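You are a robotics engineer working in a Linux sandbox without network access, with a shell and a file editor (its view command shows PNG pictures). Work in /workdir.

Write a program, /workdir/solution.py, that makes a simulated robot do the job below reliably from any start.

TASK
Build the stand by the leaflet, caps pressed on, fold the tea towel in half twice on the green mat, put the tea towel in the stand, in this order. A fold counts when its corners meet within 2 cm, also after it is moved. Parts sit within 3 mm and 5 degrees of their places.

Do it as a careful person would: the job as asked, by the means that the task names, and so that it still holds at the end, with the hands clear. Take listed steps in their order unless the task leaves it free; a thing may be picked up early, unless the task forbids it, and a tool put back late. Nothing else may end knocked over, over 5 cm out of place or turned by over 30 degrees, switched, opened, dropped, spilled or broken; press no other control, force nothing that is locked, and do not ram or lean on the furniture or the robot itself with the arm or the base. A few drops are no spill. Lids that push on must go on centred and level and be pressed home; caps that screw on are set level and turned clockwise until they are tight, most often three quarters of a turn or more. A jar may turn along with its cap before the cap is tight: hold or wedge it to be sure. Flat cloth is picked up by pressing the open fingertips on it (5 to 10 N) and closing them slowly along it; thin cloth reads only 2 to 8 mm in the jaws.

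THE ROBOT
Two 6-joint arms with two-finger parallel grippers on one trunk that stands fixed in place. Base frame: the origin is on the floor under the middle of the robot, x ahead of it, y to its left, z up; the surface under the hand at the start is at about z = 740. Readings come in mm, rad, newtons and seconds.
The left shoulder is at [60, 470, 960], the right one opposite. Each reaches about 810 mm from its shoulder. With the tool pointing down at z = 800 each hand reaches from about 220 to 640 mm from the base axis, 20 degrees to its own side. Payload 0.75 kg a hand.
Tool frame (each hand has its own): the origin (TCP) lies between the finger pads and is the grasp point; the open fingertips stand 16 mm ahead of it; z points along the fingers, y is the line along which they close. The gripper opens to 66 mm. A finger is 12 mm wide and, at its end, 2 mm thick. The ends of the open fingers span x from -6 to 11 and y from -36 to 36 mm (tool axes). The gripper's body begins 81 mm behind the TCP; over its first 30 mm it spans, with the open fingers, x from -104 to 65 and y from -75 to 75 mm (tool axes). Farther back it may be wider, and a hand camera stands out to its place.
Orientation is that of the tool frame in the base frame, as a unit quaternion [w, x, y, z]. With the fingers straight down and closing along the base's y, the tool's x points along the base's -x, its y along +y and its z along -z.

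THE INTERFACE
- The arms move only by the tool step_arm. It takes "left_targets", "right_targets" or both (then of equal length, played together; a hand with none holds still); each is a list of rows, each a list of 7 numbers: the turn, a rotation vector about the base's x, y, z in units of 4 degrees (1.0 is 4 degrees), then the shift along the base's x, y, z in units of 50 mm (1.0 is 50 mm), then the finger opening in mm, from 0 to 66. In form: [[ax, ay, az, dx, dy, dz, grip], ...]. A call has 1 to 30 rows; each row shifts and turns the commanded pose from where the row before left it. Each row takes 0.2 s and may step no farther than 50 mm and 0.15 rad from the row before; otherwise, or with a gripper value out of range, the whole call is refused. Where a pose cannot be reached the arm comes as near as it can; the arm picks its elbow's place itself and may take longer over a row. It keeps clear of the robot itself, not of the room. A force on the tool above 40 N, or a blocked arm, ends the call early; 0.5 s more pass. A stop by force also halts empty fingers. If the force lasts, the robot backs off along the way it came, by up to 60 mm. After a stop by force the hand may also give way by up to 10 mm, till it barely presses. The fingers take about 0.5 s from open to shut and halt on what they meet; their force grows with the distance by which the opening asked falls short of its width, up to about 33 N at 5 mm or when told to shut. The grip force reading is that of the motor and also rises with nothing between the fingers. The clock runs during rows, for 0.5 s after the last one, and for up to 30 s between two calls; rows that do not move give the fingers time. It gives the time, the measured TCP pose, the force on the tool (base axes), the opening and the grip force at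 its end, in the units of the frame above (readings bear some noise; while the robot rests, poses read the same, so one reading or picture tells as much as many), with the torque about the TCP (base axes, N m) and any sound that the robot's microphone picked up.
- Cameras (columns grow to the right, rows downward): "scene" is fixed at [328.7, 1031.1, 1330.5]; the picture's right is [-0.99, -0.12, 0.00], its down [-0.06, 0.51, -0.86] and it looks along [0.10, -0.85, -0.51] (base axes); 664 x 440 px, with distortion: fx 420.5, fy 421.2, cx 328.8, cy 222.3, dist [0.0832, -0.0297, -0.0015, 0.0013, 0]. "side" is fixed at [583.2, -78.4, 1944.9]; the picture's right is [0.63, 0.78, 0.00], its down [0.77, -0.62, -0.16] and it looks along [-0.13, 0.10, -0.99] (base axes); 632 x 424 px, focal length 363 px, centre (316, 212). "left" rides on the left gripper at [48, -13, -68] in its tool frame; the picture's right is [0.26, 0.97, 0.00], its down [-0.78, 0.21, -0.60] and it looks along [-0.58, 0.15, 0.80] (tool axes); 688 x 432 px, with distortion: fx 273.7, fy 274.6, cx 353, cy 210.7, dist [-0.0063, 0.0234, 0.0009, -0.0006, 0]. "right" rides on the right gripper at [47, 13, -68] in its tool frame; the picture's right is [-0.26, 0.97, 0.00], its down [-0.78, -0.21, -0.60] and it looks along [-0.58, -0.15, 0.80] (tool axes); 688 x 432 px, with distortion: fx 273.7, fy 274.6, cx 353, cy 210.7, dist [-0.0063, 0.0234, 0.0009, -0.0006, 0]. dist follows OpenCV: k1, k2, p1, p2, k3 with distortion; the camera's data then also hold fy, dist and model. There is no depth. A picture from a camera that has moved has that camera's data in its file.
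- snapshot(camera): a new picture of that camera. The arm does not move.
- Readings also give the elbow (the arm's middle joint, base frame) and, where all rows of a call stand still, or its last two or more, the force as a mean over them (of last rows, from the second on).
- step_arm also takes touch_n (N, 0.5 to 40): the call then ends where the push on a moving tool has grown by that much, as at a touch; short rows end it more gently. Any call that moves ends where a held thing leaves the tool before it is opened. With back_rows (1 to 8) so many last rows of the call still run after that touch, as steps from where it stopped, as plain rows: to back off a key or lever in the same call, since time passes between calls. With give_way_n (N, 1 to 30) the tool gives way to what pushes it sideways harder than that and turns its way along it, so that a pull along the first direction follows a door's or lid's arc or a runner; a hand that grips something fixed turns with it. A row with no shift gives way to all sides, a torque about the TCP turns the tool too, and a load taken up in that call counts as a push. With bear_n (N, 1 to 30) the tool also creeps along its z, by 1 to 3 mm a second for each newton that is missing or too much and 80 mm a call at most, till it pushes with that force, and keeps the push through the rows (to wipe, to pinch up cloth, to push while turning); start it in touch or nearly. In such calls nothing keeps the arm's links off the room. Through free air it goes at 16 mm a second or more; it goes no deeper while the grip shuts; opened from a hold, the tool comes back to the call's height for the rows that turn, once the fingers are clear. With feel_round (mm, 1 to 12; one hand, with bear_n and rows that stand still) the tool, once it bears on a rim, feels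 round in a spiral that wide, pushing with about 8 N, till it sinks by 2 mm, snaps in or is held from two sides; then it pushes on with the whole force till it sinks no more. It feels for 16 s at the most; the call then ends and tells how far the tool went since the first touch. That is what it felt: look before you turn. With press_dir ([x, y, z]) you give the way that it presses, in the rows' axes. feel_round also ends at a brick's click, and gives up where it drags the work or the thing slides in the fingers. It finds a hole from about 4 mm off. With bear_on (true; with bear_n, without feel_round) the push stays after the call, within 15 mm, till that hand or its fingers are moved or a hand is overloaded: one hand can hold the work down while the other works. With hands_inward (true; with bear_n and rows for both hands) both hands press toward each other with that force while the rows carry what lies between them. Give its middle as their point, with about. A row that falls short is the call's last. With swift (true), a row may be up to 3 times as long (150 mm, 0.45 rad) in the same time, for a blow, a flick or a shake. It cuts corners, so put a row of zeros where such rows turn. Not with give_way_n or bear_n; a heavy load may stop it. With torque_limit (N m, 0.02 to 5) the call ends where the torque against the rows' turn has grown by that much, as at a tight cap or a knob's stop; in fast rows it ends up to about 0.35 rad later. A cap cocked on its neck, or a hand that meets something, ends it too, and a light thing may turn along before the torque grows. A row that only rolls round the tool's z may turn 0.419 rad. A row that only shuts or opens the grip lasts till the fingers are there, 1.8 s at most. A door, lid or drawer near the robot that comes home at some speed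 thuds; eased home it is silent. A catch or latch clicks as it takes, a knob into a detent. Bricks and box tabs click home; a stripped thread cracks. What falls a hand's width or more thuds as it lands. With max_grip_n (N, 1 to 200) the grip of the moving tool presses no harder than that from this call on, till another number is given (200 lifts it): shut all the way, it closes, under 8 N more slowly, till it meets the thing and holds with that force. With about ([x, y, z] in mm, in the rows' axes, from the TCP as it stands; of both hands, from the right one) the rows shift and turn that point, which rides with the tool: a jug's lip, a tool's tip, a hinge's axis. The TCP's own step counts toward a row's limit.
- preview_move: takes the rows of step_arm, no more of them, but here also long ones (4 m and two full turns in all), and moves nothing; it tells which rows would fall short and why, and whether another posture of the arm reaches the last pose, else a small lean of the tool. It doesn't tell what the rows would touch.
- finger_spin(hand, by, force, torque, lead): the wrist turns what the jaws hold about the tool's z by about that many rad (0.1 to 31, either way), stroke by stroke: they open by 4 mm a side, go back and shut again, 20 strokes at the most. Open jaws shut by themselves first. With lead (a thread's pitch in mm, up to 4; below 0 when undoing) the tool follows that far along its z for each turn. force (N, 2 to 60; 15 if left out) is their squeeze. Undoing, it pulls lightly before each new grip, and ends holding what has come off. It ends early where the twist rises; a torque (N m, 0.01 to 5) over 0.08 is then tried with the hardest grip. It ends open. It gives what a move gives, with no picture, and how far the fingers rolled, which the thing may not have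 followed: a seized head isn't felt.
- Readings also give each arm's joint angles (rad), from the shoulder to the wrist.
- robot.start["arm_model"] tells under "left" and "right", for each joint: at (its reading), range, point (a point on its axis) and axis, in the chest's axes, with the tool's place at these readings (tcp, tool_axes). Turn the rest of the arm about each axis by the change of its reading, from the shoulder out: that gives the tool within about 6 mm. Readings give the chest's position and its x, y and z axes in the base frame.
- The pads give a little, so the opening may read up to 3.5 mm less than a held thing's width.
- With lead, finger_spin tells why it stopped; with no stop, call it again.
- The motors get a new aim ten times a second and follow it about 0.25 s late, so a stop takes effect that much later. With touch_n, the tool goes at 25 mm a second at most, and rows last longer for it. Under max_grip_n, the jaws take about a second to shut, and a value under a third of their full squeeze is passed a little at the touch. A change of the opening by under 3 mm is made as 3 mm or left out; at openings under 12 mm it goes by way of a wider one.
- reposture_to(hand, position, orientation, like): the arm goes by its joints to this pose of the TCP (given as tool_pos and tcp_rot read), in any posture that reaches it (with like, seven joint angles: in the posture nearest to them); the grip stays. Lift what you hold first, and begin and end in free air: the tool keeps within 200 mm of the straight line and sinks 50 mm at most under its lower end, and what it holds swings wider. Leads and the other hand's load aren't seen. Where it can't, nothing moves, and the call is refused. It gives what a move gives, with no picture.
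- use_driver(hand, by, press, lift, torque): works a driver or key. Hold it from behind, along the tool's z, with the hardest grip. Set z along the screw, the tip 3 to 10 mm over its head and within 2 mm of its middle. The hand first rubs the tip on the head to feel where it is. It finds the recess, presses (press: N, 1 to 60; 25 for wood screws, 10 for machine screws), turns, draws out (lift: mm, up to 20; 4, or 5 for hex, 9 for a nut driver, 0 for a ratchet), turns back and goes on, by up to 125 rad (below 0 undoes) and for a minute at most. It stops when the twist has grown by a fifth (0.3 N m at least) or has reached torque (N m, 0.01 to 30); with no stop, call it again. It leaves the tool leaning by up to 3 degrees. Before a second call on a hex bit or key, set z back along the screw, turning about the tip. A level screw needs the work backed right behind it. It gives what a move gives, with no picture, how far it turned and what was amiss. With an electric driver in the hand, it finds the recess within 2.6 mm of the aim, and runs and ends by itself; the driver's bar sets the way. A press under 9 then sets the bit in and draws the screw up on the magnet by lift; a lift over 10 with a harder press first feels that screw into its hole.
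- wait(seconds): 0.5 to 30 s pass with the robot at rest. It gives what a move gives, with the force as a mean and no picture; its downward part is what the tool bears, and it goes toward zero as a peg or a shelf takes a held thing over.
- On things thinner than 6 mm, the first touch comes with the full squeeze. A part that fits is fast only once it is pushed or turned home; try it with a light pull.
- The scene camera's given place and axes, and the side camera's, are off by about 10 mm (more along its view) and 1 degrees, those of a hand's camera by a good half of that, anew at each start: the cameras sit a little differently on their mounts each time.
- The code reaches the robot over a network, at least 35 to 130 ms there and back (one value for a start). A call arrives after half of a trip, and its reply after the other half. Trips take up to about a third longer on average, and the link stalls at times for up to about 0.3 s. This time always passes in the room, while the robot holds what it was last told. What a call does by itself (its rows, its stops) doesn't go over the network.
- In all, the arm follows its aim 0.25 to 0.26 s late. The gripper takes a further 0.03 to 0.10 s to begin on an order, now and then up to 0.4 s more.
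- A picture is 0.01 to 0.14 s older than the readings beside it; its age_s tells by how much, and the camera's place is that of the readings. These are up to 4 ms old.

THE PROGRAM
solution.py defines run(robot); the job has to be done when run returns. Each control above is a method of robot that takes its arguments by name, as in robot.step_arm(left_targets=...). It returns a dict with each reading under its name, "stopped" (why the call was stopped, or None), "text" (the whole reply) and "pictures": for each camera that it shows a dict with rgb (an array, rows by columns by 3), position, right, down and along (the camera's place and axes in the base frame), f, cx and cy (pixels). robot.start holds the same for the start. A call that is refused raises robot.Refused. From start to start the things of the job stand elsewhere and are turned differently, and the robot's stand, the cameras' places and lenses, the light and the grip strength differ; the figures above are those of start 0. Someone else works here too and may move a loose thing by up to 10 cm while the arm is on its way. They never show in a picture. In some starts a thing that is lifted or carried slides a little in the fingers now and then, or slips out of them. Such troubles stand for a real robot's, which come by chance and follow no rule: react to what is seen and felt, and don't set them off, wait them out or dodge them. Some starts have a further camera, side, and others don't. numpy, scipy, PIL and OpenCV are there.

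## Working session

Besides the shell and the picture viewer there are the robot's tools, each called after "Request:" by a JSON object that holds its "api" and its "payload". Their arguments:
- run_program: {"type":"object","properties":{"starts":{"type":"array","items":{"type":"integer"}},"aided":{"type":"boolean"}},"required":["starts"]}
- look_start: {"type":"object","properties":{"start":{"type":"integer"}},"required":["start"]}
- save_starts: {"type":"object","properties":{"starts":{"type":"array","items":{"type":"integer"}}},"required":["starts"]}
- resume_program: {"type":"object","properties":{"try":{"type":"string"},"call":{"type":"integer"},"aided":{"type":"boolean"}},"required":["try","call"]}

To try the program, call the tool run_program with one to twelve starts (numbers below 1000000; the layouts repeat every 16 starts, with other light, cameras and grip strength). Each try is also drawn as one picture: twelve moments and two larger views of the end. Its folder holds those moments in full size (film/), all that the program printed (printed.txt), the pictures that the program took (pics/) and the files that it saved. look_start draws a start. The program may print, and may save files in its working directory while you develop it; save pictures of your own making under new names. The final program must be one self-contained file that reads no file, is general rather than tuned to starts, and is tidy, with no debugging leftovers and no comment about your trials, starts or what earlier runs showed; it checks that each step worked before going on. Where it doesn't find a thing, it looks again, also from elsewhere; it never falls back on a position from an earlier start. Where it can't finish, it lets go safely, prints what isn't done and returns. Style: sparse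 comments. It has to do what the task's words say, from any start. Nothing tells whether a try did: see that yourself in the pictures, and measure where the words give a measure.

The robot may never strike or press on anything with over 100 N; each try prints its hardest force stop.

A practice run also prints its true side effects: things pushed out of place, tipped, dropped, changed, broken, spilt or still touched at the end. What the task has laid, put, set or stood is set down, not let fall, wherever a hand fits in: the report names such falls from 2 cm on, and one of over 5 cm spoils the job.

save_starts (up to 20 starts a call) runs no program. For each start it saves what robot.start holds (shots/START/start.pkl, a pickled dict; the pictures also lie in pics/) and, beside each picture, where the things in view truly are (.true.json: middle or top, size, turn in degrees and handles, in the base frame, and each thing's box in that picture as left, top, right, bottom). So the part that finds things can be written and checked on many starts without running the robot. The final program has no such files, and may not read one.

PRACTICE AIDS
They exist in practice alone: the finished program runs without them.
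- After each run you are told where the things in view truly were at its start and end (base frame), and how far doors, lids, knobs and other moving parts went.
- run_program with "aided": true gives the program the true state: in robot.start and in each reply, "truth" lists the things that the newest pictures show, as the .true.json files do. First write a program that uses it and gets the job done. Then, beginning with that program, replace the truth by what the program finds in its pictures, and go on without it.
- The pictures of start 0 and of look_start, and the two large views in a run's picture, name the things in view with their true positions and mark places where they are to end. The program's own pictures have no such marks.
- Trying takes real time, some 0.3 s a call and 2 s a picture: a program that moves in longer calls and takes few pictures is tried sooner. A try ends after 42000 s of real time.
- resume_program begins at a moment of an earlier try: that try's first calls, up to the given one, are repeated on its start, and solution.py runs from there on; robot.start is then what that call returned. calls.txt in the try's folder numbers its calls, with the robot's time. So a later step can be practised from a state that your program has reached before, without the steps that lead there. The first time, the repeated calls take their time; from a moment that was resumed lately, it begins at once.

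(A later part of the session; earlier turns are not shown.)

```bash
cd /workdir && cat src/h_towel.py
```

```text
# ---------------------------------------------------------------- the towel

PINCH, PINCH_AHEAD, PINCH_ASIDE = 48.0, 18.0, 12.0
SCOOP, SCOOPED_HEM, JOG_INSET, LAYER = 64.0, 58.0, 22.0, 0.9
# Stops of the held far edge: x from where it is to end, height, pitch and roll.
LAY_OUT = (120, 238, 35, 0), (65, 208, 30, 0), (0, 183, 22, 0), (-75, 158, 12, 0), (-141, 140, 5, 0)
# Stops of the held closed corner: its place in the stand's frame and the share of its turn.
STOW = (-10, 110, 82, 0), (-17, 25, 80, 0.2), (-6, -52, 72, 0.55), (30, -76, 58, 0.85), (62, -76, 44, 1), (82, -70, 34, 1)
STAND_BOX = [list(itertools.product(np.linspace(-146, 146, 9), (-116, 116), (-12, 0)))]
BUILT_BOX = [list(itertools.product(np.linspace(-146, 146, 9), (-116, 116), (-12, WOOD_TOP)))]
HALF_WIDTH = 68.0


def over(arm, point, heading, pitch=0.0, roll=0.0):
    """The fingertips at point, the hand leaning as far as its reach asks for."""
    point = np.asarray(point, float)
    pose = frame(point, spin(toward(heading) * roll)) @ tip_pose(np.zeros(3), heading, pitch)
    return leaned(arm, pose, point, 0.12)


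def best_pitched(arm, path):
    """path(pitch) at the least pitch that leaves the joints room."""
    options = map(path, sorted(rad(np.arange(-20, 41, 2.5)), key=abs))
    return max(options, key=lambda poses: min(0.1, *map(arm.margin, poses)))


def tips(arm):
    return apply(arm.pose, TIP * UP)


class Folder(Builder):
    """Folds the towel and lays it in the stand."""

    def cloth(self, shots):
        box = BUILT_BOX if self.built else STAND_BOX
        return ClothView([shot.without(box, self.stand) for shot in shots], self.mat)

    def look_over_mat(self):
        shots = []
        for arm in self.arms:
            spots = [np.array([x, self.mat[1, 3] + arm.side * 160, CLOTH]) for x in (310, 460, 600)]
            shots += [self.look(arm, spot, 0, 340, 12, 8) for spot in spots]
            self.rest(arm)
        return self.cloth(shots)

    def lane(self):
        """The y at which the open towel lies on the mat, clear of the stand."""
        clear = max(apply(self.stand, STAND_BOX[0])[:, 1].max() + 222, apply(self.stand, [-DOWEL_X, DOWEL_Y, 0])[1] + 262)
        return np.clip(clear, self.mat[1, 3] + np.clip(-self.mat[1, 3], -15, 15), self.mat[1, 3] + 30)

    def square_towel(self, ahead):
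        """Slides the open towel until it lies square, so far ahead of the mat's middle; returns its pose."""
        for attempt in range(3):
            towel, share = self.look_over_mat().whole(TOWEL)
            home = frame([self.mat[0, 3] + ahead, self.lane(), CLOTH])
            say('TOWEL', towel[:3, 3], float(deg(bearing(towel[:, 0]))), float(share), 'home', home[:3, 3]); peek(self, 'towel')  #dev
            if share < 0.4:
                raise Trouble('the towel does not lie open')
            spots = {arm: np.array([np.clip((home - towel)[0, 3], -60, 45), arm.side * 145, 0]) for arm in self.arms}
            if attempt == 2 or max(norm(apply(home, spot) - apply(towel, spot)) for spot in spots.values()) < 16:
                return towel
            self.slide([towel, shifted(towel, max(22 - self.gap_to_base(towel), 0) * self.stand[:3, 1]), home], spots)

    def gap_to_base(self, towel):
        return apply(inverse(self.stand) @ towel, [[x, -TOWEL[1], 0] for x in (-TOWEL[0], TOWEL[0])])[:, 1].min() - 113

    def hold_down(self, arm, pose):
        self.travel(arm, raised(pose, 70), raised(pose, 21), height=CLOTH + 80, opening=8)
        self.move(arm, pose, speed=30)
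        self.move_together({arm: [pose] * 3}, speed=0, push={arm: -8 * UP})

    def clear_base(self):
        """Parks the price board. A towel that reaches onto the base may cling to it, and is held down meanwhile."""
        self.survey_stand()
        clings = (np.abs(apply(inverse(self.free_towel()) @ self.stand, [0, 113, 0])[:2]) < TOWEL + 3).all()
        if self.board is not None:
            self.rest(self.left)
            self.stand_board_up()
        elif clings:
            spot = at_height(apply(self.stand, [0, 225, 0]), CLOTH)
            heading = self.left.natural_heading(spot)
            spot -= max(norm((spot - self.left.shoulder)[:2]) - 680, 0) * toward(heading)
            self.hold_down(self.left, over(self.left, spot, heading, rad(10)))
        self.park_board(24 if clings else 2)
        peek(self, 'parked')  #dev
        self.move(self.left, raised(self.left.pose, 15), speed=60)
        self.free_hands()

    def free_towel(self):
        """Frees the far corners; returns the towel's pose."""
        for _ in range(3):
            view = self.look_over_mat()
            towel, _ = view.whole(TOWEL)
            peek(self, 'towel')  #dev
            if not any(self.free_corner(arm, view, towel) for arm in self.arms):
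                return towel
        raise Trouble('a corner of the towel is caught')

    def free_corner(self, arm, view, towel):
        """Pulls the far corner on the arm's side out from under the leaflet or the tray; returns whether it had to."""
        corner = towel @ frame([TOWEL[0], arm.side * TOWEL[1], 0])
        beyond, beside = view.covered(corner, arm.side)
        say('   covered', arm.side, beyond, beside)  #dev
        if beside < 22:
            return False
        if beyond > beside:
            self.pry(arm, corner @ frame([-30, -arm.side * 20, 0]))
        x, way = (-60, [-40, 0, 0]) if beyond > beside else (70, [0, -arm.side * 75, 0])
        self.slide([towel, towel, towel @ frame(way)], {hand: np.array([x, hand.side * 160, 0]) for hand in self.arms}, 6)
        return True

    def pry(self, arm, spot):
        """Spreads the fingers: one draws the cloth at spot back along its x, the other keeps what is beyond from following."""
        point, out, widths = spot[:3, 3], spot[:3, 0], np.linspace(12, OPEN, 15)
        upright = tip_pose(np.zeros(3), handy(arm, point, bearing(spot[:, 1])))
        pose = leaned(arm, frame(point, spin(-rad(12) * spot[:3, 1])) @ upright, point, 0.2)
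        apart, push = pose[:3, 1] * np.sign(pose[:3, 1] @ out), {arm: -6 * UP}
        poses = [shifted(pose, width / 2 * apart - max(width - 34, 0) * out) for width in widths]
        self.travel(arm, shifted(poses[0], -100 * pose[:3, 2]), raised(poses[0], 14), opening=widths[0])
        self.settle(arm, within=2)
        self.move(arm, poses[0], speed=30)
        self.move_together({arm: poses[:1] * 2}, speed=0, push=push)
        say('PRY', tips(arm) - apply(arm.goal, TIP * UP), float(deg(np.arccos(-pose[2, 2])))); self.shoot(arm)  #dev
        self.move_together({arm: poses[1:]}, speed=0, grips={arm: OPEN}, push=push)
        say('PRY', tips(arm) - apply(arm.goal, TIP * UP)); self.shoot(arm)  #dev
        self.move(arm, shifted(arm.pose, -20 * pose[:3, 2]), shifted(poses[-1], -100 * pose[:3, 2]), speed=80)
        self.rest(arm)

    def pinch_corner(self, arm, towel):
        """Pinches up the far corner on the arm's side; returns the hand's pitch and how far the corner is ahead of it."""
        guess = towel @ frame([TOWEL[0], arm.side * TOWEL[1], 0])
        for distance, reach in ((210, 40), (280, 70)):
            shot = self.look(arm, apply(guess, [-25, -arm.side * 25, 0]), 0, distance, 13, 12)
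            corner, share = self.cloth([shot]).corner(guess, arm.side, (50, 50), reach)
            say('CORNER', arm.name, corner[:3, 3], float(deg(bearing(corner[:, 0]))), float(share))  #dev
            if share > 0.6:
                break
        if share < 0.4:
            raise Trouble('a corner of the towel is not where it was')
        heading, inward = bearing(corner[:, 0]), -arm.side * corner[:3, 1]
        end = apply(corner, [-PINCH_AHEAD, 0, 0]) + (PINCH_ASIDE + PINCH) * inward
        pitch = least_pitch(arm, end - 8 * corner[:3, 0], heading)
        end -= 10 * pitch * corner[:3, 0]
        start = end - (PINCH / 2 - 1) * inward
        self.travel(arm, tip_pose(start + 70 * UP, heading, pitch), tip_pose(start + 9 * UP, heading, pitch), opening=PINCH)
        self.settle(arm, within=2)
        self.move(arm, tip_pose(start - 6 * UP, heading, pitch), speed=30)
        self.move_together({arm: [tip_pose(end - 6 * UP, heading, pitch)]}, speed=12, pressing=True, grips={arm: 0})
        self.jaws(arm, 0, 2)
        say('PINCH', arm.name, float(deg(pitch)), arm.opening, arm.force, (arm.pose - arm.goal)[:3, 3])  #dev
        self.move(arm, tip_pose(end + 14 * UP, heading, pitch), speed=60)
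        if arm.opening < 1:
            raise Trouble(f'the {arm.name} hand missed the towel')
        return pitch, (corner[:3, 3] - end) @ towel[:3, 0] - 2 * pitch

    def fold_lengthwise(self):
        """Lifts the towel by its far corners, lays half of it toward the robot and the other half back over it."""
        towel = self.square_towel(-42)
        holds = {arm: self.pinch_corner(arm, towel) for arm in self.arms}
        span, length = norm((self.left.goal - self.right.goal)[:2, 3]), 2 * TOWEL[0] - PINCH_AHEAD
        edge = frame([np.clip(460, *self.mat[0, 3] + [-5, 25]), self.lane() - 10, CLOTH])

        def both(*stops):
            return {arm: [over(arm, apply(edge, [x - ahead, arm.side * span / 2, height]), bearing(edge[:, 0]),
                               min(pitch + rad(lean), rad(38)), arm.side * rad(roll)) for x, height, lean, roll in stops]
                    for arm, (pitch, ahead) in holds.items()}

        lift = both((135, length, 35, 0))
        self.move_together({arm: [shifted(arm.goal, [-40, 0, 120])] + lift[arm] for arm in self.arms}, speed=120)
        for _ in range(8):
            span += 8
            self.move_together(both((135, length, 35, 0)))
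            reached = (tips(self.left) - tips(self.right))[1]
            if span - reached > 4:
                break
        span = reached
        say('span', span, self.left.opening, self.right.opening); peek(self, 'hang')  #dev
        self.move_together(both(*LAY_OUT), speed=80)
        edge = shifted(edge, [-8, 10, 0])
        stops = (-125, 105, 10, 0), (-90, 75, 25, 0), (-40, 44, 35, 0)
        corners, seen = apply(edge, [[-26, TOWEL[1], 0], [-26, -TOWEL[1], 0]]), [False, False]
        for look in range(4):
            self.move_together(both(*stops), speed=80)
            for k, arm in enumerate(self.arms):
                view = self.cloth([self.shoot(arm)])
                corner, share = view.corner(frame(corners[k], edge[:3, :3]), arm.side, (16, 30), 14 if seen[k] else 45, 6)
                seen[k] |= share > 0.45
                corners[k] = corner[:3, 3] if share > 0.45 else corners[k] + (0 if seen[k] else 4 * look) * edge[:3, 0]
            c = peek(self, 'edge'); say('FAR edge', corners[:, :2].ravel(), seen, *([] if c is None else ['lower', (corners - c[[0, 1]])[:, :2].ravel()]))  #dev
            edge = frame(corners.mean(0), rz(bearing(corners[0] - corners[1]) - np.pi / 2))
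            if look and all(seen):
                break
            stops = (-10, 28, 28, 0),
        self.strip = edge @ frame([-HALF_WIDTH, 0, 0])
        edge = edge @ frame([2, 1, 0])
        self.move_together(both((0, 24, 5, 15), (1, 8, 0, 7.5)), speed=60)
        self.move_together(both((1, -2, 0, 0)), speed=30)
        span += 64
        self.move_together(both((1, -2, 0, 0)), speed=20, pressing=True, grips=dict.fromkeys(self.arms, PINCH))
        say('released', edge[:2, 3], float(deg(bearing(edge[:, 0]))), *[(arm.pose - arm.goal)[:3, 3] for arm in self.arms])  #dev
        self.move_together({arm: [raised(arm.pose, 15), leaned(arm, raised(arm.goal, 130))] for arm in self.arms}, speed=80)
        peek(self, 'laid1')  #dev
        self.free_hands()

    def slide(self, stops, spots, force=4.0):
        """Presses the fingertips on spots of the towel, {arm: spot}, and takes it, taut, through three level poses."""
        start, between, end = stops

        def poses(height, stretch, *places):
            return {arm: [over(arm, apply(place, spot + [0, arm.side * stretch, height]), 0) for place in places]
                    for arm, spot in spots.items()}

        for arm in spots:
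            self.travel(arm, *poses(45, 0, start)[arm], *poses(14, 0, start)[arm], opening=0)
        self.move_together(poses(2, 0, start), speed=30)
        self.move_together(poses(2, 7, start, *[blend(between, end, share) for share in np.linspace(0, 1, 5)]),
                           speed=50, push=dict.fromkeys(spots, -force * UP))
        say('   slide', *[tips(arm) - apply(end, spot) for arm, spot in spots.items()], float(norm(tips(self.left) - tips(self.right))))  #dev
        for arm in spots:
            arm.goal = arm.pose
        self.move_together({arm: [raised(arm.pose, 15), leaned(arm, raised(arm.pose, 70))] for arm in spots}, speed=80)
        for arm in spots:
            arm.grip = OPEN
            self.rest(arm)

    def measure_end(self, arm, guess):
        """The end of the folded towel near guess, with x pointing out of it, and half its width."""
        for _ in range(2):
            spot = apply(guess, [-15, 0, 0])
            view = self.cloth([self.look(arm, spot, arm.natural_heading(spot), 280, 14, 12)])
            found = [view.corner(guess @ frame([0, side * HALF_WIDTH, 0]), side, (45, 45), 45, 18) for side in (1, -1)]
            (first, second), share = (corner[:3, 3] for corner, _ in found), min(share for _, share in found)
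            say('END', arm.name, first, second, float(norm(first - second)), float(deg(bearing(first - second))) - 90, float(share)); peek(self, 'end')  #dev
            if share > 0.5 and abs(norm(first - second) / 2 - HALF_WIDTH) < 12:
                return frame((first + second) / 2, rz(bearing(first - second) - np.pi / 2)), norm(first - second) / 2
            guess = frame((first + second) / 2, guess[:3, :3])
        raise Trouble('an end of the towel is not where it was')

    def scoop(self, arm, edge):
        """Gathers both layers at an edge, whose x points into the cloth; returns whether the jaws hold them.

        One finger pins them while the other pushes them up into a ridge; the jaws shut on that just off the mat.
        """
        inward, pin, widths = edge[:3, 0], apply(edge, [SCOOP - 6, 0, 0]), np.linspace(SCOOP, 28, 14)
        heading = handy(arm, pin, bearing(edge[:, 1]))
        pitch, push = max(least_pitch(arm, spot, heading) for spot in (pin, edge[:3, 3])), {arm: -10 * UP}
        poses = [frame(pin, spin(np.cross(inward, UP) * rad(3.2 - 2.4 * width / SCOOP)))
                 @ tip_pose(-width / 2 * inward, heading, pitch) for width in widths]
        self.travel(arm, raised(poses[0], 50), raised(poses[0], 14), opening=SCOOP)
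        self.settle(arm, within=2)
        self.move(arm, poses[0], speed=30)
        self.move_together({arm: poses[:1] * 3}, speed=0, push=push)
        say('PRESSED', tips(arm) - apply(arm.goal, TIP * UP), 'tilt', float(deg(arm.pose[2, 1]) * np.sign(arm.pose[:3, 1] @ inward)))  #dev
        self.move_together({arm: poses[1:]}, speed=0, grips={arm: widths[-1]}, push=push)
< truncated lines 257-268 >
...  return True
        self.move_together({arm: [raised(pose, 8) for pose in poses[::-1]]}, speed=0, grips={arm: SCOOP})
        return False

    def fold_across(self):
        """The right hand lays the right end on the left one, which the left hand looks at and evens out meanwhile."""
        arm = self.right
        near, half = self.measure_end(arm, self.strip @ frame([0, -TOWEL[1], 0], rz(-np.pi / 2)))
        near = near @ HALF_TURN
        if not any(self.scoop(arm, near @ frame([deeper, -8, 0])) for deeper in (0, 5, 10)):
            raise Trouble('the right hand missed the towel')
        far = near @ frame([275, 0, 0])

        def path(*stops):
            """Each stop: where the held end is from the far one, its height and the hand's roll."""
            return [over(arm, apply(far, [x - SCOOPED_HEM, -9, height]), bearing(far[:, 0]) - np.pi / 2, 0, rad(roll))
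                    for x, height, roll in stops]

        self.move(arm, *path((-225, 60, 0), (-265, 110, 0), (-235, 120, 0), (-180, 140, 0), (-130, 120, 10)), speed=80)
        far, half = self.measure_end(self.left, far)
        with contextlib.suppress(Trouble):
            corner, short, _ = self.measure_layers(self.left, far @ frame([0, -half, 0], rz(-np.pi / 2)))
            if short > 3:
                self.jog(self.left, corner, short + 5, 2)
                far, half = self.measure_end(self.left, far)
        say('FAR', apply(inverse(near), far[:3, 3]), float(deg(bearing(far[:, 0]) - bearing(near[:, 0]))), arm.opening)  #dev
        self.rest(self.left)
        self.move(arm, *path((-60, 80, 0), (-25, 45, 0), (-6, 24, 0), (0, 14, 0)), speed=60)
        self.settle(arm, within=2, tries=3)
        peek(self, 'low')  #dev
        self.move(arm, *path((0, 9, 0)), speed=30)
        rise = OPEN / 2 * abs(arm.goal[2, 1])
        self.move_together({arm: [raised(arm.goal, rise)]}, speed=4, grips={arm: OPEN})
        self.jaws(arm, OPEN, 2)
        peek(self, 'opened')  #dev
        self.move(arm, shifted(arm.pose, -15 * arm.pose[:3, 2]), leaned(arm, shifted(arm.goal, -70 * arm.goal[:3, 2])), speed=60)
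        peek(self, 'left')  #dev
        self.folded = far @ frame([-FOLDED[1], 0, 0], rz(-np.pi / 2))

    def smooth(self, lower):
        """The right hand holds the fold down while the left one strokes the hem, which is curled back, over and flat."""
        far = self.folded @ frame([0, FOLDED[1], 0], ACROSS)
        heading = bearing(far[:, 0])
        pin = over(self.right, apply(far, [-162, 0, 5.7]), heading - np.pi / 2, 0, rad(30))
        self.hold_down(self.right, pin)
        for y, start, height in np.array([[0, -100, 10], [-20, -85, 7], [20, -85, 7]]) - [0, 6 * lower, lower]:
            poses = [tip_pose(apply(far, [x, y, z]), heading + np.pi, rad(35))
                     for x, z in ((-20, 60), (start, 55), (start, height + 4), (start + 15, height), (-8, height), (-8, 55))]
            self.move(self.left, *poses[:3])
            self.settle(self.left, within=2, tries=3)
            self.move(self.left, *poses[3:5], speed=40)
            say('STROKE', tips(self.left) - apply(self.left.goal, TIP * UP), tips(self.right) - apply(self.right.goal, TIP * UP))  #dev
            self.move(self.left, poses[5])
            peek(self, 'combed')  #dev
        self.move(self.left, shifted(self.left.goal, [0, 80, 60]))
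        self.move(self.right, raised(self.right.pose, 15), raised(pin, 66), speed=60)
        peek(self, 'done')  #dev
        self.rest(self.right)

    def flatten_hem(self):
        for lower in (0, 3, 5):
            self.smooth(lower)
            with contextlib.suppress(Trouble):
                self.measure_layers(self.left, self.folded @ frame([*FOLDED, 0]))
                return
            self.rest(self.left)
        raise Trouble('the hem of the towel does not lie flat')

    def match_corners(self):
        self.even_out(self.left)
        peek(self, 'jogged')  #dev
        self.rest(self.left)

    def measure_layers(self, arm, corner):
        """The open corner of the layers, and how far the top one stops short of it along its y and its x."""
        shots = [self.look(arm, apply(corner, [-15, -10, 0]), bearing(corner[:, 0]), 190, 16, 4)]
        view = StandView(shots, self.mat, self.stand) if corner[2, 3] > BASE else self.cloth(shots)
        found, share = view.corner(corner, 1, (50, 30), 40)
        corner = frame(found[:3, 3], corner[:3, :3])
        end, short = view.shortfall(corner)
        ledge = view.ledge(corner @ frame([0, end - min(short, 45), 0]))
        say('OPEN', arm.name, corner[:2, 3], float(deg(bearing(corner[:, 0]))), float(share), end, 'ledge', float(ledge), 'short', float(short)); peek(self, 'jog')  #dev
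        if share < 0.35 or not -9 < short < 45:
            raise Trouble('the layers of the towel do not lie on each other')
        return corner @ frame([0, end, 0]), short, ledge

    def even_out(self, arm):
        """Brings the folded towel's top layer up to the edges of those under it; returns how short its end still is."""
        corner, short, ledge = self.measure_layers(arm, self.folded @ frame([*FOLDED, 0]))
        stowed = corner[2, 3] > BASE

        def room():
            x, y, _ = apply(inverse(self.stand), corner[:3, 3]) * stowed
            return {'end': x > -99, 'side': y < 76}

        for allowed in (7 if stowed else 10.5, 12.5):
            if ledge > allowed and room()['side']:
                self.jog(arm, corner @ frame([0, -short - 2 * JOG_INSET, 0], rz(-np.pi / 2)), ledge + 4, 4)
                corner, short, ledge = self.measure_layers(arm, corner)
        for _ in range(4):
            # Where much of the lower layers is bare they would buckle against the stop, so it stands on them.
            if short > 15:
                self.jog(arm, corner @ frame([0, 7 - short, 2]), 14, 1.3)
                corner, short, ledge = self.measure_layers(arm, corner)
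        for allowed in (5, 7.5, 11.5):
            if short > allowed and room()['end']:
                self.jog(arm, corner, min(short, 15) + (9 if stowed else 7), 4)
                if stowed:
                    peek(self, 'uncombed')  #dev
                    self.comb(arm, corner)
                corner, short, ledge = self.measure_layers(arm, corner)
        if short > (16 if room()['end'] else 10) or ledge > 17:
            raise Trouble('the corners of the towel do not meet')
        return short

    def drag(self, arm, poses, force, speed, **options):
        """Slides the pressing hand along poses, and then on by as much as friction has held it back."""
        push = {arm: -force * UP}
        self.move_together({arm: poses}, speed, push=push, **options)
        for _ in range(2):
            short = at_height((poses[-1] - arm.pose)[:3, 3], 0)
            say('   drag', short)  #dev
            if 3 < norm(short) < 3.3 * force:
                self.move_together({arm: [shifted(arm.goal, 0.8 * short)]}, 30, push=push, **options)

    def jog(self, arm, corner, travel, layers):
        """Next to a corner, one finger stands beyond it along its y as a stop, and the other rubs the top layer toward that."""
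        stop, heading = apply(corner, [-JOG_INSET, 4, -1]), bearing(corner[:, 0])
        widths = np.linspace(10 + travel, 10, 9)
        poses = best_pitched(arm, lambda pitch: [frame(stop, spin(-corner[:3, 0] * layers * LAYER / (width + 2)))
                                                 @ tip_pose(-width / 2 * corner[:3, 1], heading, pitch) for width in widths])
        if min(map(arm.margin, poses)) < 0:
            return
        self.travel(arm, raised(poses[0], 60), raised(poses[0], 20), opening=widths[0])
        self.settle(arm, within=1.5)
        self.move(arm, poses[0], speed=30)
        self.move_together({arm: poses[:1] * 3}, speed=0, push={arm: -8 * UP})
        self.drag(arm, poses[1:] + poses[-1:], 8, 0, grips={arm: widths[-1]})
        say('JOG', tips(arm) - apply(poses[-1], TIP * UP), float(deg(np.arcsin(-poses[0][2, 0]))), arm.opening); self.shoot(arm)  #dev
        arm.goal = arm.pose
        self.move_together({arm: [raised(arm.pose, 15), raised(arm.pose, 60)]}, speed=40, grips={arm: 30})

    def comb(self, arm, corner):
        """Strokes over hems that a jog has bent up at a corner in the stand, and presses them flat."""
        inset = max(10, apply(inverse(self.stand), corner[:3, 3])[1] - 70)
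        points = apply(corner, [[-inset, y, z] for y, z in ((-50, 60), (-50, 16), (-5, 16), (-5, 6))])
        poses = best_pitched(arm, lambda pitch: [tip_pose(point, bearing(corner[:, 0]), pitch) for point in points])
        self.jaws(arm, 0)
        self.move(arm, *poses[:2], speed=80)
        self.settle(arm, within=2, tries=3)
        self.move(arm, *poses[2:], speed=40)
        self.move_together({arm: poses[-1:] * 3}, speed=0, push={arm: -5 * UP})
        say('COMB', tips(arm) - apply(poses[-1], TIP * UP), arm.force); self.shoot(arm)  #dev
        self.move(arm, raised(arm.pose, 15), raised(arm.pose, 60), speed=60)
        arm.grip = OPEN

    def find_folded(self):
        """Brings the folded towel's pose up to date: x points to its open side and y to its open end."""
        shots = [self.look(self.right, self.folded[:3, 3] + [x, 0, 0], 0.3, 340, 12, 8) for x in (-70, 70)]
        pose, share = self.cloth(shots).whole(FOLDED, bearing(self.folded[:, 0]))
        say('FOLDED', pose[:3, 3], float(deg(bearing(pose[:, 0]))), float(share), 'moved', (inverse(self.folded) @ pose)[:2, 3])  #dev
        if share < 0.4:
            raise Trouble('the folded towel was not found')
        self.folded = pose

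    def steer(self, arm, spot, end):
        """Presses the open fingertips on a spot of the folded towel and takes it to another level pose."""
        start = self.folded
        turn = wrap(bearing(end[:, 0]) - bearing(start[:, 0]))
        heading = arm.natural_heading(apply(start, spot)) - 0.2
        stops = [(apply(blend(start, end, share), spot), heading + 1.12 * share * turn) for share in np.linspace(0, 1, 5)]
        pitch = max(rad(10), *(least_pitch(arm, *stop) for stop in stops))
        poses = [tip_pose(*stop, pitch) for stop in stops]
        self.travel(arm, raised(poses[0], 70), raised(poses[0], 16), opening=OPEN)
        self.move(arm, poses[0], speed=30)
        self.move_together({arm: poses[:1] * 2}, speed=0, push={arm: -12 * UP})
        self.folded = end
        self.drag(arm, poses[1:], 12, 60)
        arm.goal = arm.pose
        self.move(arm, raised(arm.pose, 15), leaned(arm, raised(arm.pose, 120)), speed=80)

    def take_closed_corner(self, arm, bite):
        """Sweeps the corner where both folds meet together from its two sides, and lifts it if the jaws hold it."""
        corner = self.folded @ frame([*-FOLDED, 0]) @ HALF_TURN
        shot = self.look(arm, apply(corner, [-25, -25, 0]), bearing(corner[:, 0]) + 0.8, 230, 13, 12)
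        corner, share = self.cloth([shot]).corner(corner, 1, (90, 70), 40, 18)
        say('CLOSED', corner[:3, 3], float(deg(bearing(-corner[:, 0]))), float(share), 'moved', apply(inverse(self.folded), corner[:3, 3])[:2] + FOLDED)  #dev
        if share < 0.35:
            raise Trouble('the closed corner of the towel is not where it was')
        corner = corner @ frame(axes=rz(np.pi / 4))
        pose, push = tip_pose(apply(corner, [-bite, 0, 0]), bearing(corner[:, 0])), {arm: -8 * UP}
        self.travel(arm, raised(pose, 50), raised(pose, 18), opening=OPEN)
        self.settle(arm, within=1.5)
        self.move(arm, raised(pose, 2), speed=30)
        self.move_together({arm: [pose] * 3}, speed=0, push=push)
        self.move_together({arm: [pose] * 27}, speed=0, grips={arm: 0}, push=push)
        self.jaws(arm, 0, 2)
        say('SCOOP3', np.r_[arm.opening, arm.force, tips(arm) - apply(arm.goal, TIP * UP)]); peek(self, 'stow')  #dev
        self.move(arm, raised(pose, 15), speed=60)
        if arm.opening < 1:
            self.let_go(arm, OPEN)
            return False
        self.move(arm, shifted(pose, 11 * corner[:3, 0] + 80 * UP), speed=60)
        return True

    def stow(self):
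        """Draws the towel by its closed corner over the left wall and round into the far right corner of the stand."""
        self.measure_stand()
        arm, ahead = self.right, bearing(self.stand[:, 0])
        way = np.pi / 2 + 0.7 * max(ahead, 0)
        self.find_folded()
        beside = at_height(apply(self.stand, [3, DOWEL_Y, 0]) + 190 * toward(way), CLOTH)
        self.steer(arm, [-20, -35, 4], frame(beside, rz(way - rad(55))))
        peek(self, 'steered')  #dev
        if not any(self.take_closed_corner(arm, bite) for bite in (21, 25, 18, 29)):
            raise Trouble('the right hand missed the towel')
        first = heading_of(arm.goal)
        turn = wrap(ahead - np.pi / 4 - first)
        for *stop, share in STOW:
            self.move(arm, tip_pose(apply(self.stand, stop), first + share * turn, rad(5)), speed=60)
        self.move_together({arm: [raised(arm.goal, 1)] * 8}, speed=0, grips={arm: 50})
        self.move(arm, raised(arm.goal, 110), speed=80)
        peek(self, 'stowed')  #dev

    def find_stowed(self):
        """Brings the pose of the towel in the stand up to date; returns its corners there, the open one first."""
        ahead = bearing(self.stand[:, 0])
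        shots = [self.look(self.right, self.stand[:3, 3], ahead + turn, 330, 16, 8) for turn in (1.3, -0.2)]
        self.folded, share = StandView(shots, self.mat, self.stand).whole(FOLDED, ahead + np.pi / 2)
        outline = [[*FOLDED * signs, 0] for signs in itertools.product((1, -1), repeat=2)]
        corners = apply(inverse(self.stand) @ self.folded, outline)
        say('INSIDE', (inverse(self.stand) @ self.folded)[:2, 3], float(deg(bearing(self.folded[:, 0]))), float(deg(bearing((inverse(self.stand) @ self.folded)[:, 0]))), float(share), corners[:, :2].ravel().round()); peek(self, 'tidy')  #dev
        if share < 0.3:
            raise Trouble('the towel does not lie in the stand')
        return corners[:, :2]

    def tidy(self):
        """Slides the towel clear of the walls, with room for the fingers at its open end."""
        for attempt in range(4):
            corners = self.find_stowed()
            if (np.abs(corners - [17, 0]) < np.array([110, 87]) + 6 * attempt).all():
                return
            spot = np.clip(apply(inverse(self.stand) @ self.folded, [-15, -25, 4]), [-40, -28, 0], [40, 28, 9])
            self.steer(self.right, apply(inverse(self.folded) @ self.stand, spot), self.stand @ frame([14, -8, 1], rz(rad(90))))
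        raise Trouble('the towel does not lie clear of the walls')

    def match_again(self):
        """The drag has shifted the layers, and evening them out takes the towel toward the near wall."""
        for _ in range(2):
            self.tidy()
            if self.even_out(self.right) < 6:
                break
        peek(self, 'rejogged')  #dev
        self.rest(self.right)
```

```bash
cd /workdir && cat src/i_run.py && python3 dev/build.py dev/devtools.py dev/e71.py
```

```text
# ---------------------------------------------------------------- the whole job

class Job(Folder):
    def steps(self):
        steps = [('calibrating the hands', self.prepare), ('clearing the base', self.clear_base), ('making room', self.make_room)]
        steps += [(f'part {count + 1} of the stand', functools.partial(self.add, count)) for count in range(len(LEAFLET))]
        steps += [(f'cap {count + 1}', functools.partial(self.add_cap, count)) for count in range(len(CAP_SEATS))]
        return steps + [('the first fold', self.fold_lengthwise), ('the second fold', self.fold_across),
                        ('smoothing the hem', self.flatten_hem), ('matching the corners', self.match_corners),
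                        ('putting the towel in the stand', self.stow), ('tidying it there', self.match_again)]

    def make_room(self):
        self.square_towel(22)
        self.free_hands()

    def attempt(self, step):
        """Runs a step; returns what went wrong, if anything did. A picture with nothing to fit gives a numerical error."""
        try:
            step()
        except (Trouble, self.robot.Refused, ValueError, cv2.error) as trouble:
            say('TROUBLE', self.calls, trouble, '|', *[f.name for f in traceback.extract_tb(trouble.__traceback__)[1:]]); peek(self, 'trouble')  #dev
            return trouble
        return None

    def work(self, steps):
        for done, (name, step) in enumerate(steps):
            for self.troubled in [False] + 7 * [True]:
                trouble = self.attempt(step)
                if trouble is None:
                    break
                self.slats, self.caps = [], []
                self.attempt(self.free_hands)
            else:
                print(f'Stopped at {name}: {trouble}. Not done: {", ".join(name for name, _ in steps[done:])}.')
                return
            checkpoint(self, name)  #dev


def run(robot):
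    job = Job(robot)
    job.work(job.steps())
```

Request:
{"api": "resume_program", "payload": {"try": "162_start363", "call": 803, "aided": true}}

```text
start 363: the program ran to its end; ended at 1776 s after 241 calls; force stops 1, the hardest at 40 N; side effects: none; picture: runs/164_start363/film.png
truly, at the start (base frame, mm): stand middle [446.0, -311.0, 779.0], turned -92.0 degrees; long slat middle [307.0, 431.0, 754.0], turned -80.0 degrees; long slat middle [349.0, 439.0, 754.0], turned -80.0 degrees; long slat middle [391.0, 447.0, 754.0], turned -80.0 degrees; long slat middle [433.0, 454.0, 754.0], turned -80.0 degrees; short slat middle [468.0, 502.0, 754.0], turned -80.0 degrees; short slat middle [510.0, 509.0, 754.0], turned -80.0 degrees; short slat middle [552.0, 517.0, 754.0], turned -80.0 degrees; short slat middle [639.0, 469.0, 751.0], turned -72.0 degrees; price board middle [446.0, -311.0, 778.0], turned -92.0 degrees; dowel cap middle [578.0, 361.0, 758.0], turned 63.0 degrees; dowel cap middle [614.0, 301.0, 749.0], turned -111.0 degrees; tea towel middle [456.0, 2.0, 741.0], its own corners [[274.0, 176.0, 741.0], [357.0, -210.0, 762.0], [628.0, -169.0, 741.0], [547.0, 223.0, 741.0]], 100% lying open; green mat top [435.0, 30.0, 740.0], turned -90.0 degrees; stand top [446.0, -311.0, 752.0], turned -92.0 degrees; slat board middle [455.0, 458.0, 744.0], turned -80.0 degrees
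truly, at the end (base frame, mm): stand middle [436.0, -311.0, 779.0], turned -91.0 degrees; long slat middle [435.0, -411.0, 757.0], turned 179.0 degrees; long slat middle [438.0, -211.0, 757.0], turned 179.0 degrees; long slat middle [434.0, -411.0, 779.0], turned 179.0 degrees; long slat middle [438.0, -211.0, 779.0], turned 179.0 degrees; short slat middle [566.0, -314.0, 768.0], turned -91.0 degrees; short slat middle [305.0, -308.0, 768.0], turned -91.0 degrees; short slat middle [566.0, -313.0, 790.0], turned -91.0 degrees; short slat middle [305.0, -308.0, 790.0], turned -91.0 degrees; price board middle [566.0, -313.0, 822.0], turned -91.0 degrees; dowel cap middle [307.0, -209.0, 806.0], turned 5.0 degrees; dowel cap middle [304.0, -409.0, 806.0], turned 164.0 degrees; tea towel middle [444.0, -314.0, 757.0], its own corners [[350.0, -241.0, 753.0], [358.0, -252.0, 770.0], [352.0, -252.0, 763.0], [351.0, -251.0, 755.0]], 26% lying open; green mat top [435.0, 30.0, 740.0], turned -90.0 degrees; stand top [436.0, -311.0, 752.0], turned -91.0 degrees; slat board middle [455.0, 458.0, 744.0], turned -80.0 degrees
```

```bash
cd /workdir && grep -aE "PEEK|STROKE|OPEN|TROUBLE" runs/164_start363/log.txt | cut -c1-200 | head -50
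```

```text
PEEK 7 start [[435,145,741],[415,54,748],[423,51,748],[432,144,743]] gaps [-3,-1,2] [8,-3,0] second [20,91,-7] [9,93,-5] worst 95
STROKE [-0.25  0.37  0.17] [-1.76 -0.36 -0.33]
PEEK 18 combed [[433,149,741],[414,115,759],[422,135,761],[429,150,742]] gaps [-4,1,1] [8,20,2] second [19,34,-18] [7,15,-19] worst 43
STROKE [-0.46  0.58 -1.17] [-1.66 -0.36 -0.33]
PEEK 23 combed [[433,149,741],[417,116,759],[422,137,761],[429,150,742]] gaps [-4,1,1] [5,21,2] second [16,33,-18] [7,13,-19] worst 41
STROKE [-1.02 -0.26 -0.75] [-1.66 -0.27 -0.33]
PEEK 27 combed [[433,150,741],[421,117,759],[422,139,761],[429,150,742]] gaps [-4,0,1] [1,22,2] second [12,33,-18] [7,11,-19] worst 39
PEEK 30 done [[433,150,741],[421,117,759],[423,139,761],[429,150,742]] gaps [-4,0,1] [2,22,2] second [12,33,-18] [6,11,-19] worst 39
OPEN left [431.56 147.32] 0.0 0.92 -2.0 ledge 11.0 short 23.5
PEEK 36 jog [[433,150,741],[421,117,759],[423,139,761],[429,150,742]] gaps [-4,0,1] [2,22,2] second [12,33,-18] [6,11,-19] worst 39
OPEN left [431.56 147.32] 0.0 0.92 -2.0 ledge 11.75 short 23.5
PEEK 40 jog [[433,150,741],[421,117,759],[423,139,761],[429,150,742]] gaps [-4,0,1] [2,22,2] second [12,33,-18] [6,11,-19] worst 39
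OPEN left [432.94 146.94] 0.0 0.91 -2.0 ledge 1.5 short 23.5
PEEK 55 jog [[435,149,741],[434,117,758],[427,141,761],[431,149,742]] gaps [-4,0,1] [-7,24,3] second [1,32,-17] [4,8,-19] worst 36
OPEN left [431.47 152.31] 0.0 0.83 -3.0 ledge 1.0 short 18.5
PEEK 68 jog [[435,150,741],[433,127,760],[428,151,754],[431,151,742]] gaps [-4,1,1] [-5,24,-6] second [2,23,-19] [3,0,-12] worst 30
OPEN left [431.38 153.83] 0.0 0.82 -3.0 ledge 1.5 short 14.5
PEEK 83 jog [[434,152,741],[432,134,758],[427,153,753],[430,152,742]] gaps [-4,0,1] [-5,19,-5] second [2,18,-17] [3,-1,-11] worst 25
OPEN left [432.52 155.44] 0.0 0.87 -2.0 ledge 3.75 short 6.5
PEEK 101 jog [[434,156,741],[428,145,758],[424,154,753],[429,156,742]] gaps [-5,0,1] [-4,9,-5] second [6,11,-17] [5,2,-11] worst 21
PEEK 102 jogged [[434,156,741],[428,145,758],[424,154,753],[429,156,742]] gaps [-5,0,1] [-4,9,-5] second [6,11,-17] [5,2,-11] worst 21
PEEK 119 steered [[431,92,741],[433,78,758],[423,84,753],[425,88,742]] gaps [-6,-4,1] [-10,6,-5] second [-2,14,-17] [2,4,-11] worst 22
PEEK 131 stow [[429,87,741],[433,67,758],[421,79,752],[424,83,742]] gaps [-5,-4,1] [-12,12,-6] second [-4,20,-17] [3,4,-10] worst 27
PEEK 142 stowed [[379,-231,753],[397,-272,770],[378,-261,765],[380,-244,755]] gaps [1,-13,2] [-19,11,-5] second [-18,41,-17] [2,17,-10] worst 48
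PEEK 148 tidy [[379,-231,753],[397,-272,770],[378,-261,765],[380,-244,755]] gaps [1,-13,2] [-19,11,-5] second [-18,41,-17] [2,17,-10] worst 48
PEEK 160 tidy [[359,-237,753],[382,-273,770],[363,-266,766],[362,-249,755]] gaps [3,-12,2] [-19,7,-4] second [-23,36,-17] [-1,17,-11] worst 46
OPEN right [ 355.59 -237.  ] 88.0 0.8 -1.0 ledge 34.0 short 15.5
PEEK 164 jog [[359,-237,753],[382,-273,770],[363,-266,766],[362,-249,755]] gaps [3,-12,2] [-19,7,-4] second [-23,36,-17] [-1,17,-11] worst 46
TROUBLE 174 a move was stopped: stopped in row 2 (right hand): the force on the tool passed its limit at 40 N (the readings are from after the stop); the commanded pose is now the measured one | match
PEEK 175 trouble [[360,-240,753],[380,-250,768],[362,-252,767],[363,-245,758]] gaps [3,-5,5] [-18,-2,-1] second [-20,10,-15] [1,7,-9] worst 27
PEEK 182 tidy [[359,-238,753],[383,-247,771],[362,-248,766],[361,-245,755]] gaps [2,-7,2] [-21,-1,-5] second [-24,9,-18] [-1,3,-11] worst 31
PEEK 195 tidy [[360,-243,753],[384,-253,770],[364,-254,766],[362,-251,755]] gaps [2,-8,2] [-20,-1,-4] second [-24,10,-17] [-2,3,-11] worst 31
OPEN right [ 357.47 -243.95] 88.0 0.74 0.0 ledge 6.25 short 16.5
PEEK 198 jog [[360,-243,753],[384,-253,770],[364,-254,766],[362,-251,755]] gaps [2,-8,2] [-20,-1,-4] second [-24,10,-17] [-2,3,-11] worst 31
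OPEN right [ 357.15 -242.4 ] 88.0 0.76 0.0 ledge 7.75 short 8.5
PEEK 211 jog [[361,-242,753],[377,-253,771],[362,-253,764],[363,-250,755]] gaps [2,-8,2] [-15,0,-7] second [-16,11,-18] [1,3,-9] worst 26
PEEK 225 uncombed [[351,-241,753],[361,-252,771],[353,-252,763],[352,-251,755]] gaps [1,-10,2] [-8,0,-8] second [-10,11,-18] [-1,1,-8] worst 23
OPEN right [ 347.65 -241.82] 88.0 0.78 1.0 ledge 8.0 short 2.5
PEEK 237 jog [[350,-241,753],[358,-252,770],[352,-252,763],[351,-251,755]] gaps [1,-10,2] [-6,0,-7] second [-8,11,-17] [-1,1,-8] worst 22
PEEK 238 rejogged [[350,-241,753],[358,-252,770],[352,-252,763],[351,-251,755]] gaps [1,-10,2] [-6,0,-7] second [-8,11,-17] [-1,1,-8] worst 22
PEEK 241 final [[350,-241,753],[358,-252,770],[352,-252,763],[351,-251,755]] gaps [1,-10,2] [-6,0,-7] second [-8,11,-17] [-1,1,-8] worst 22
```

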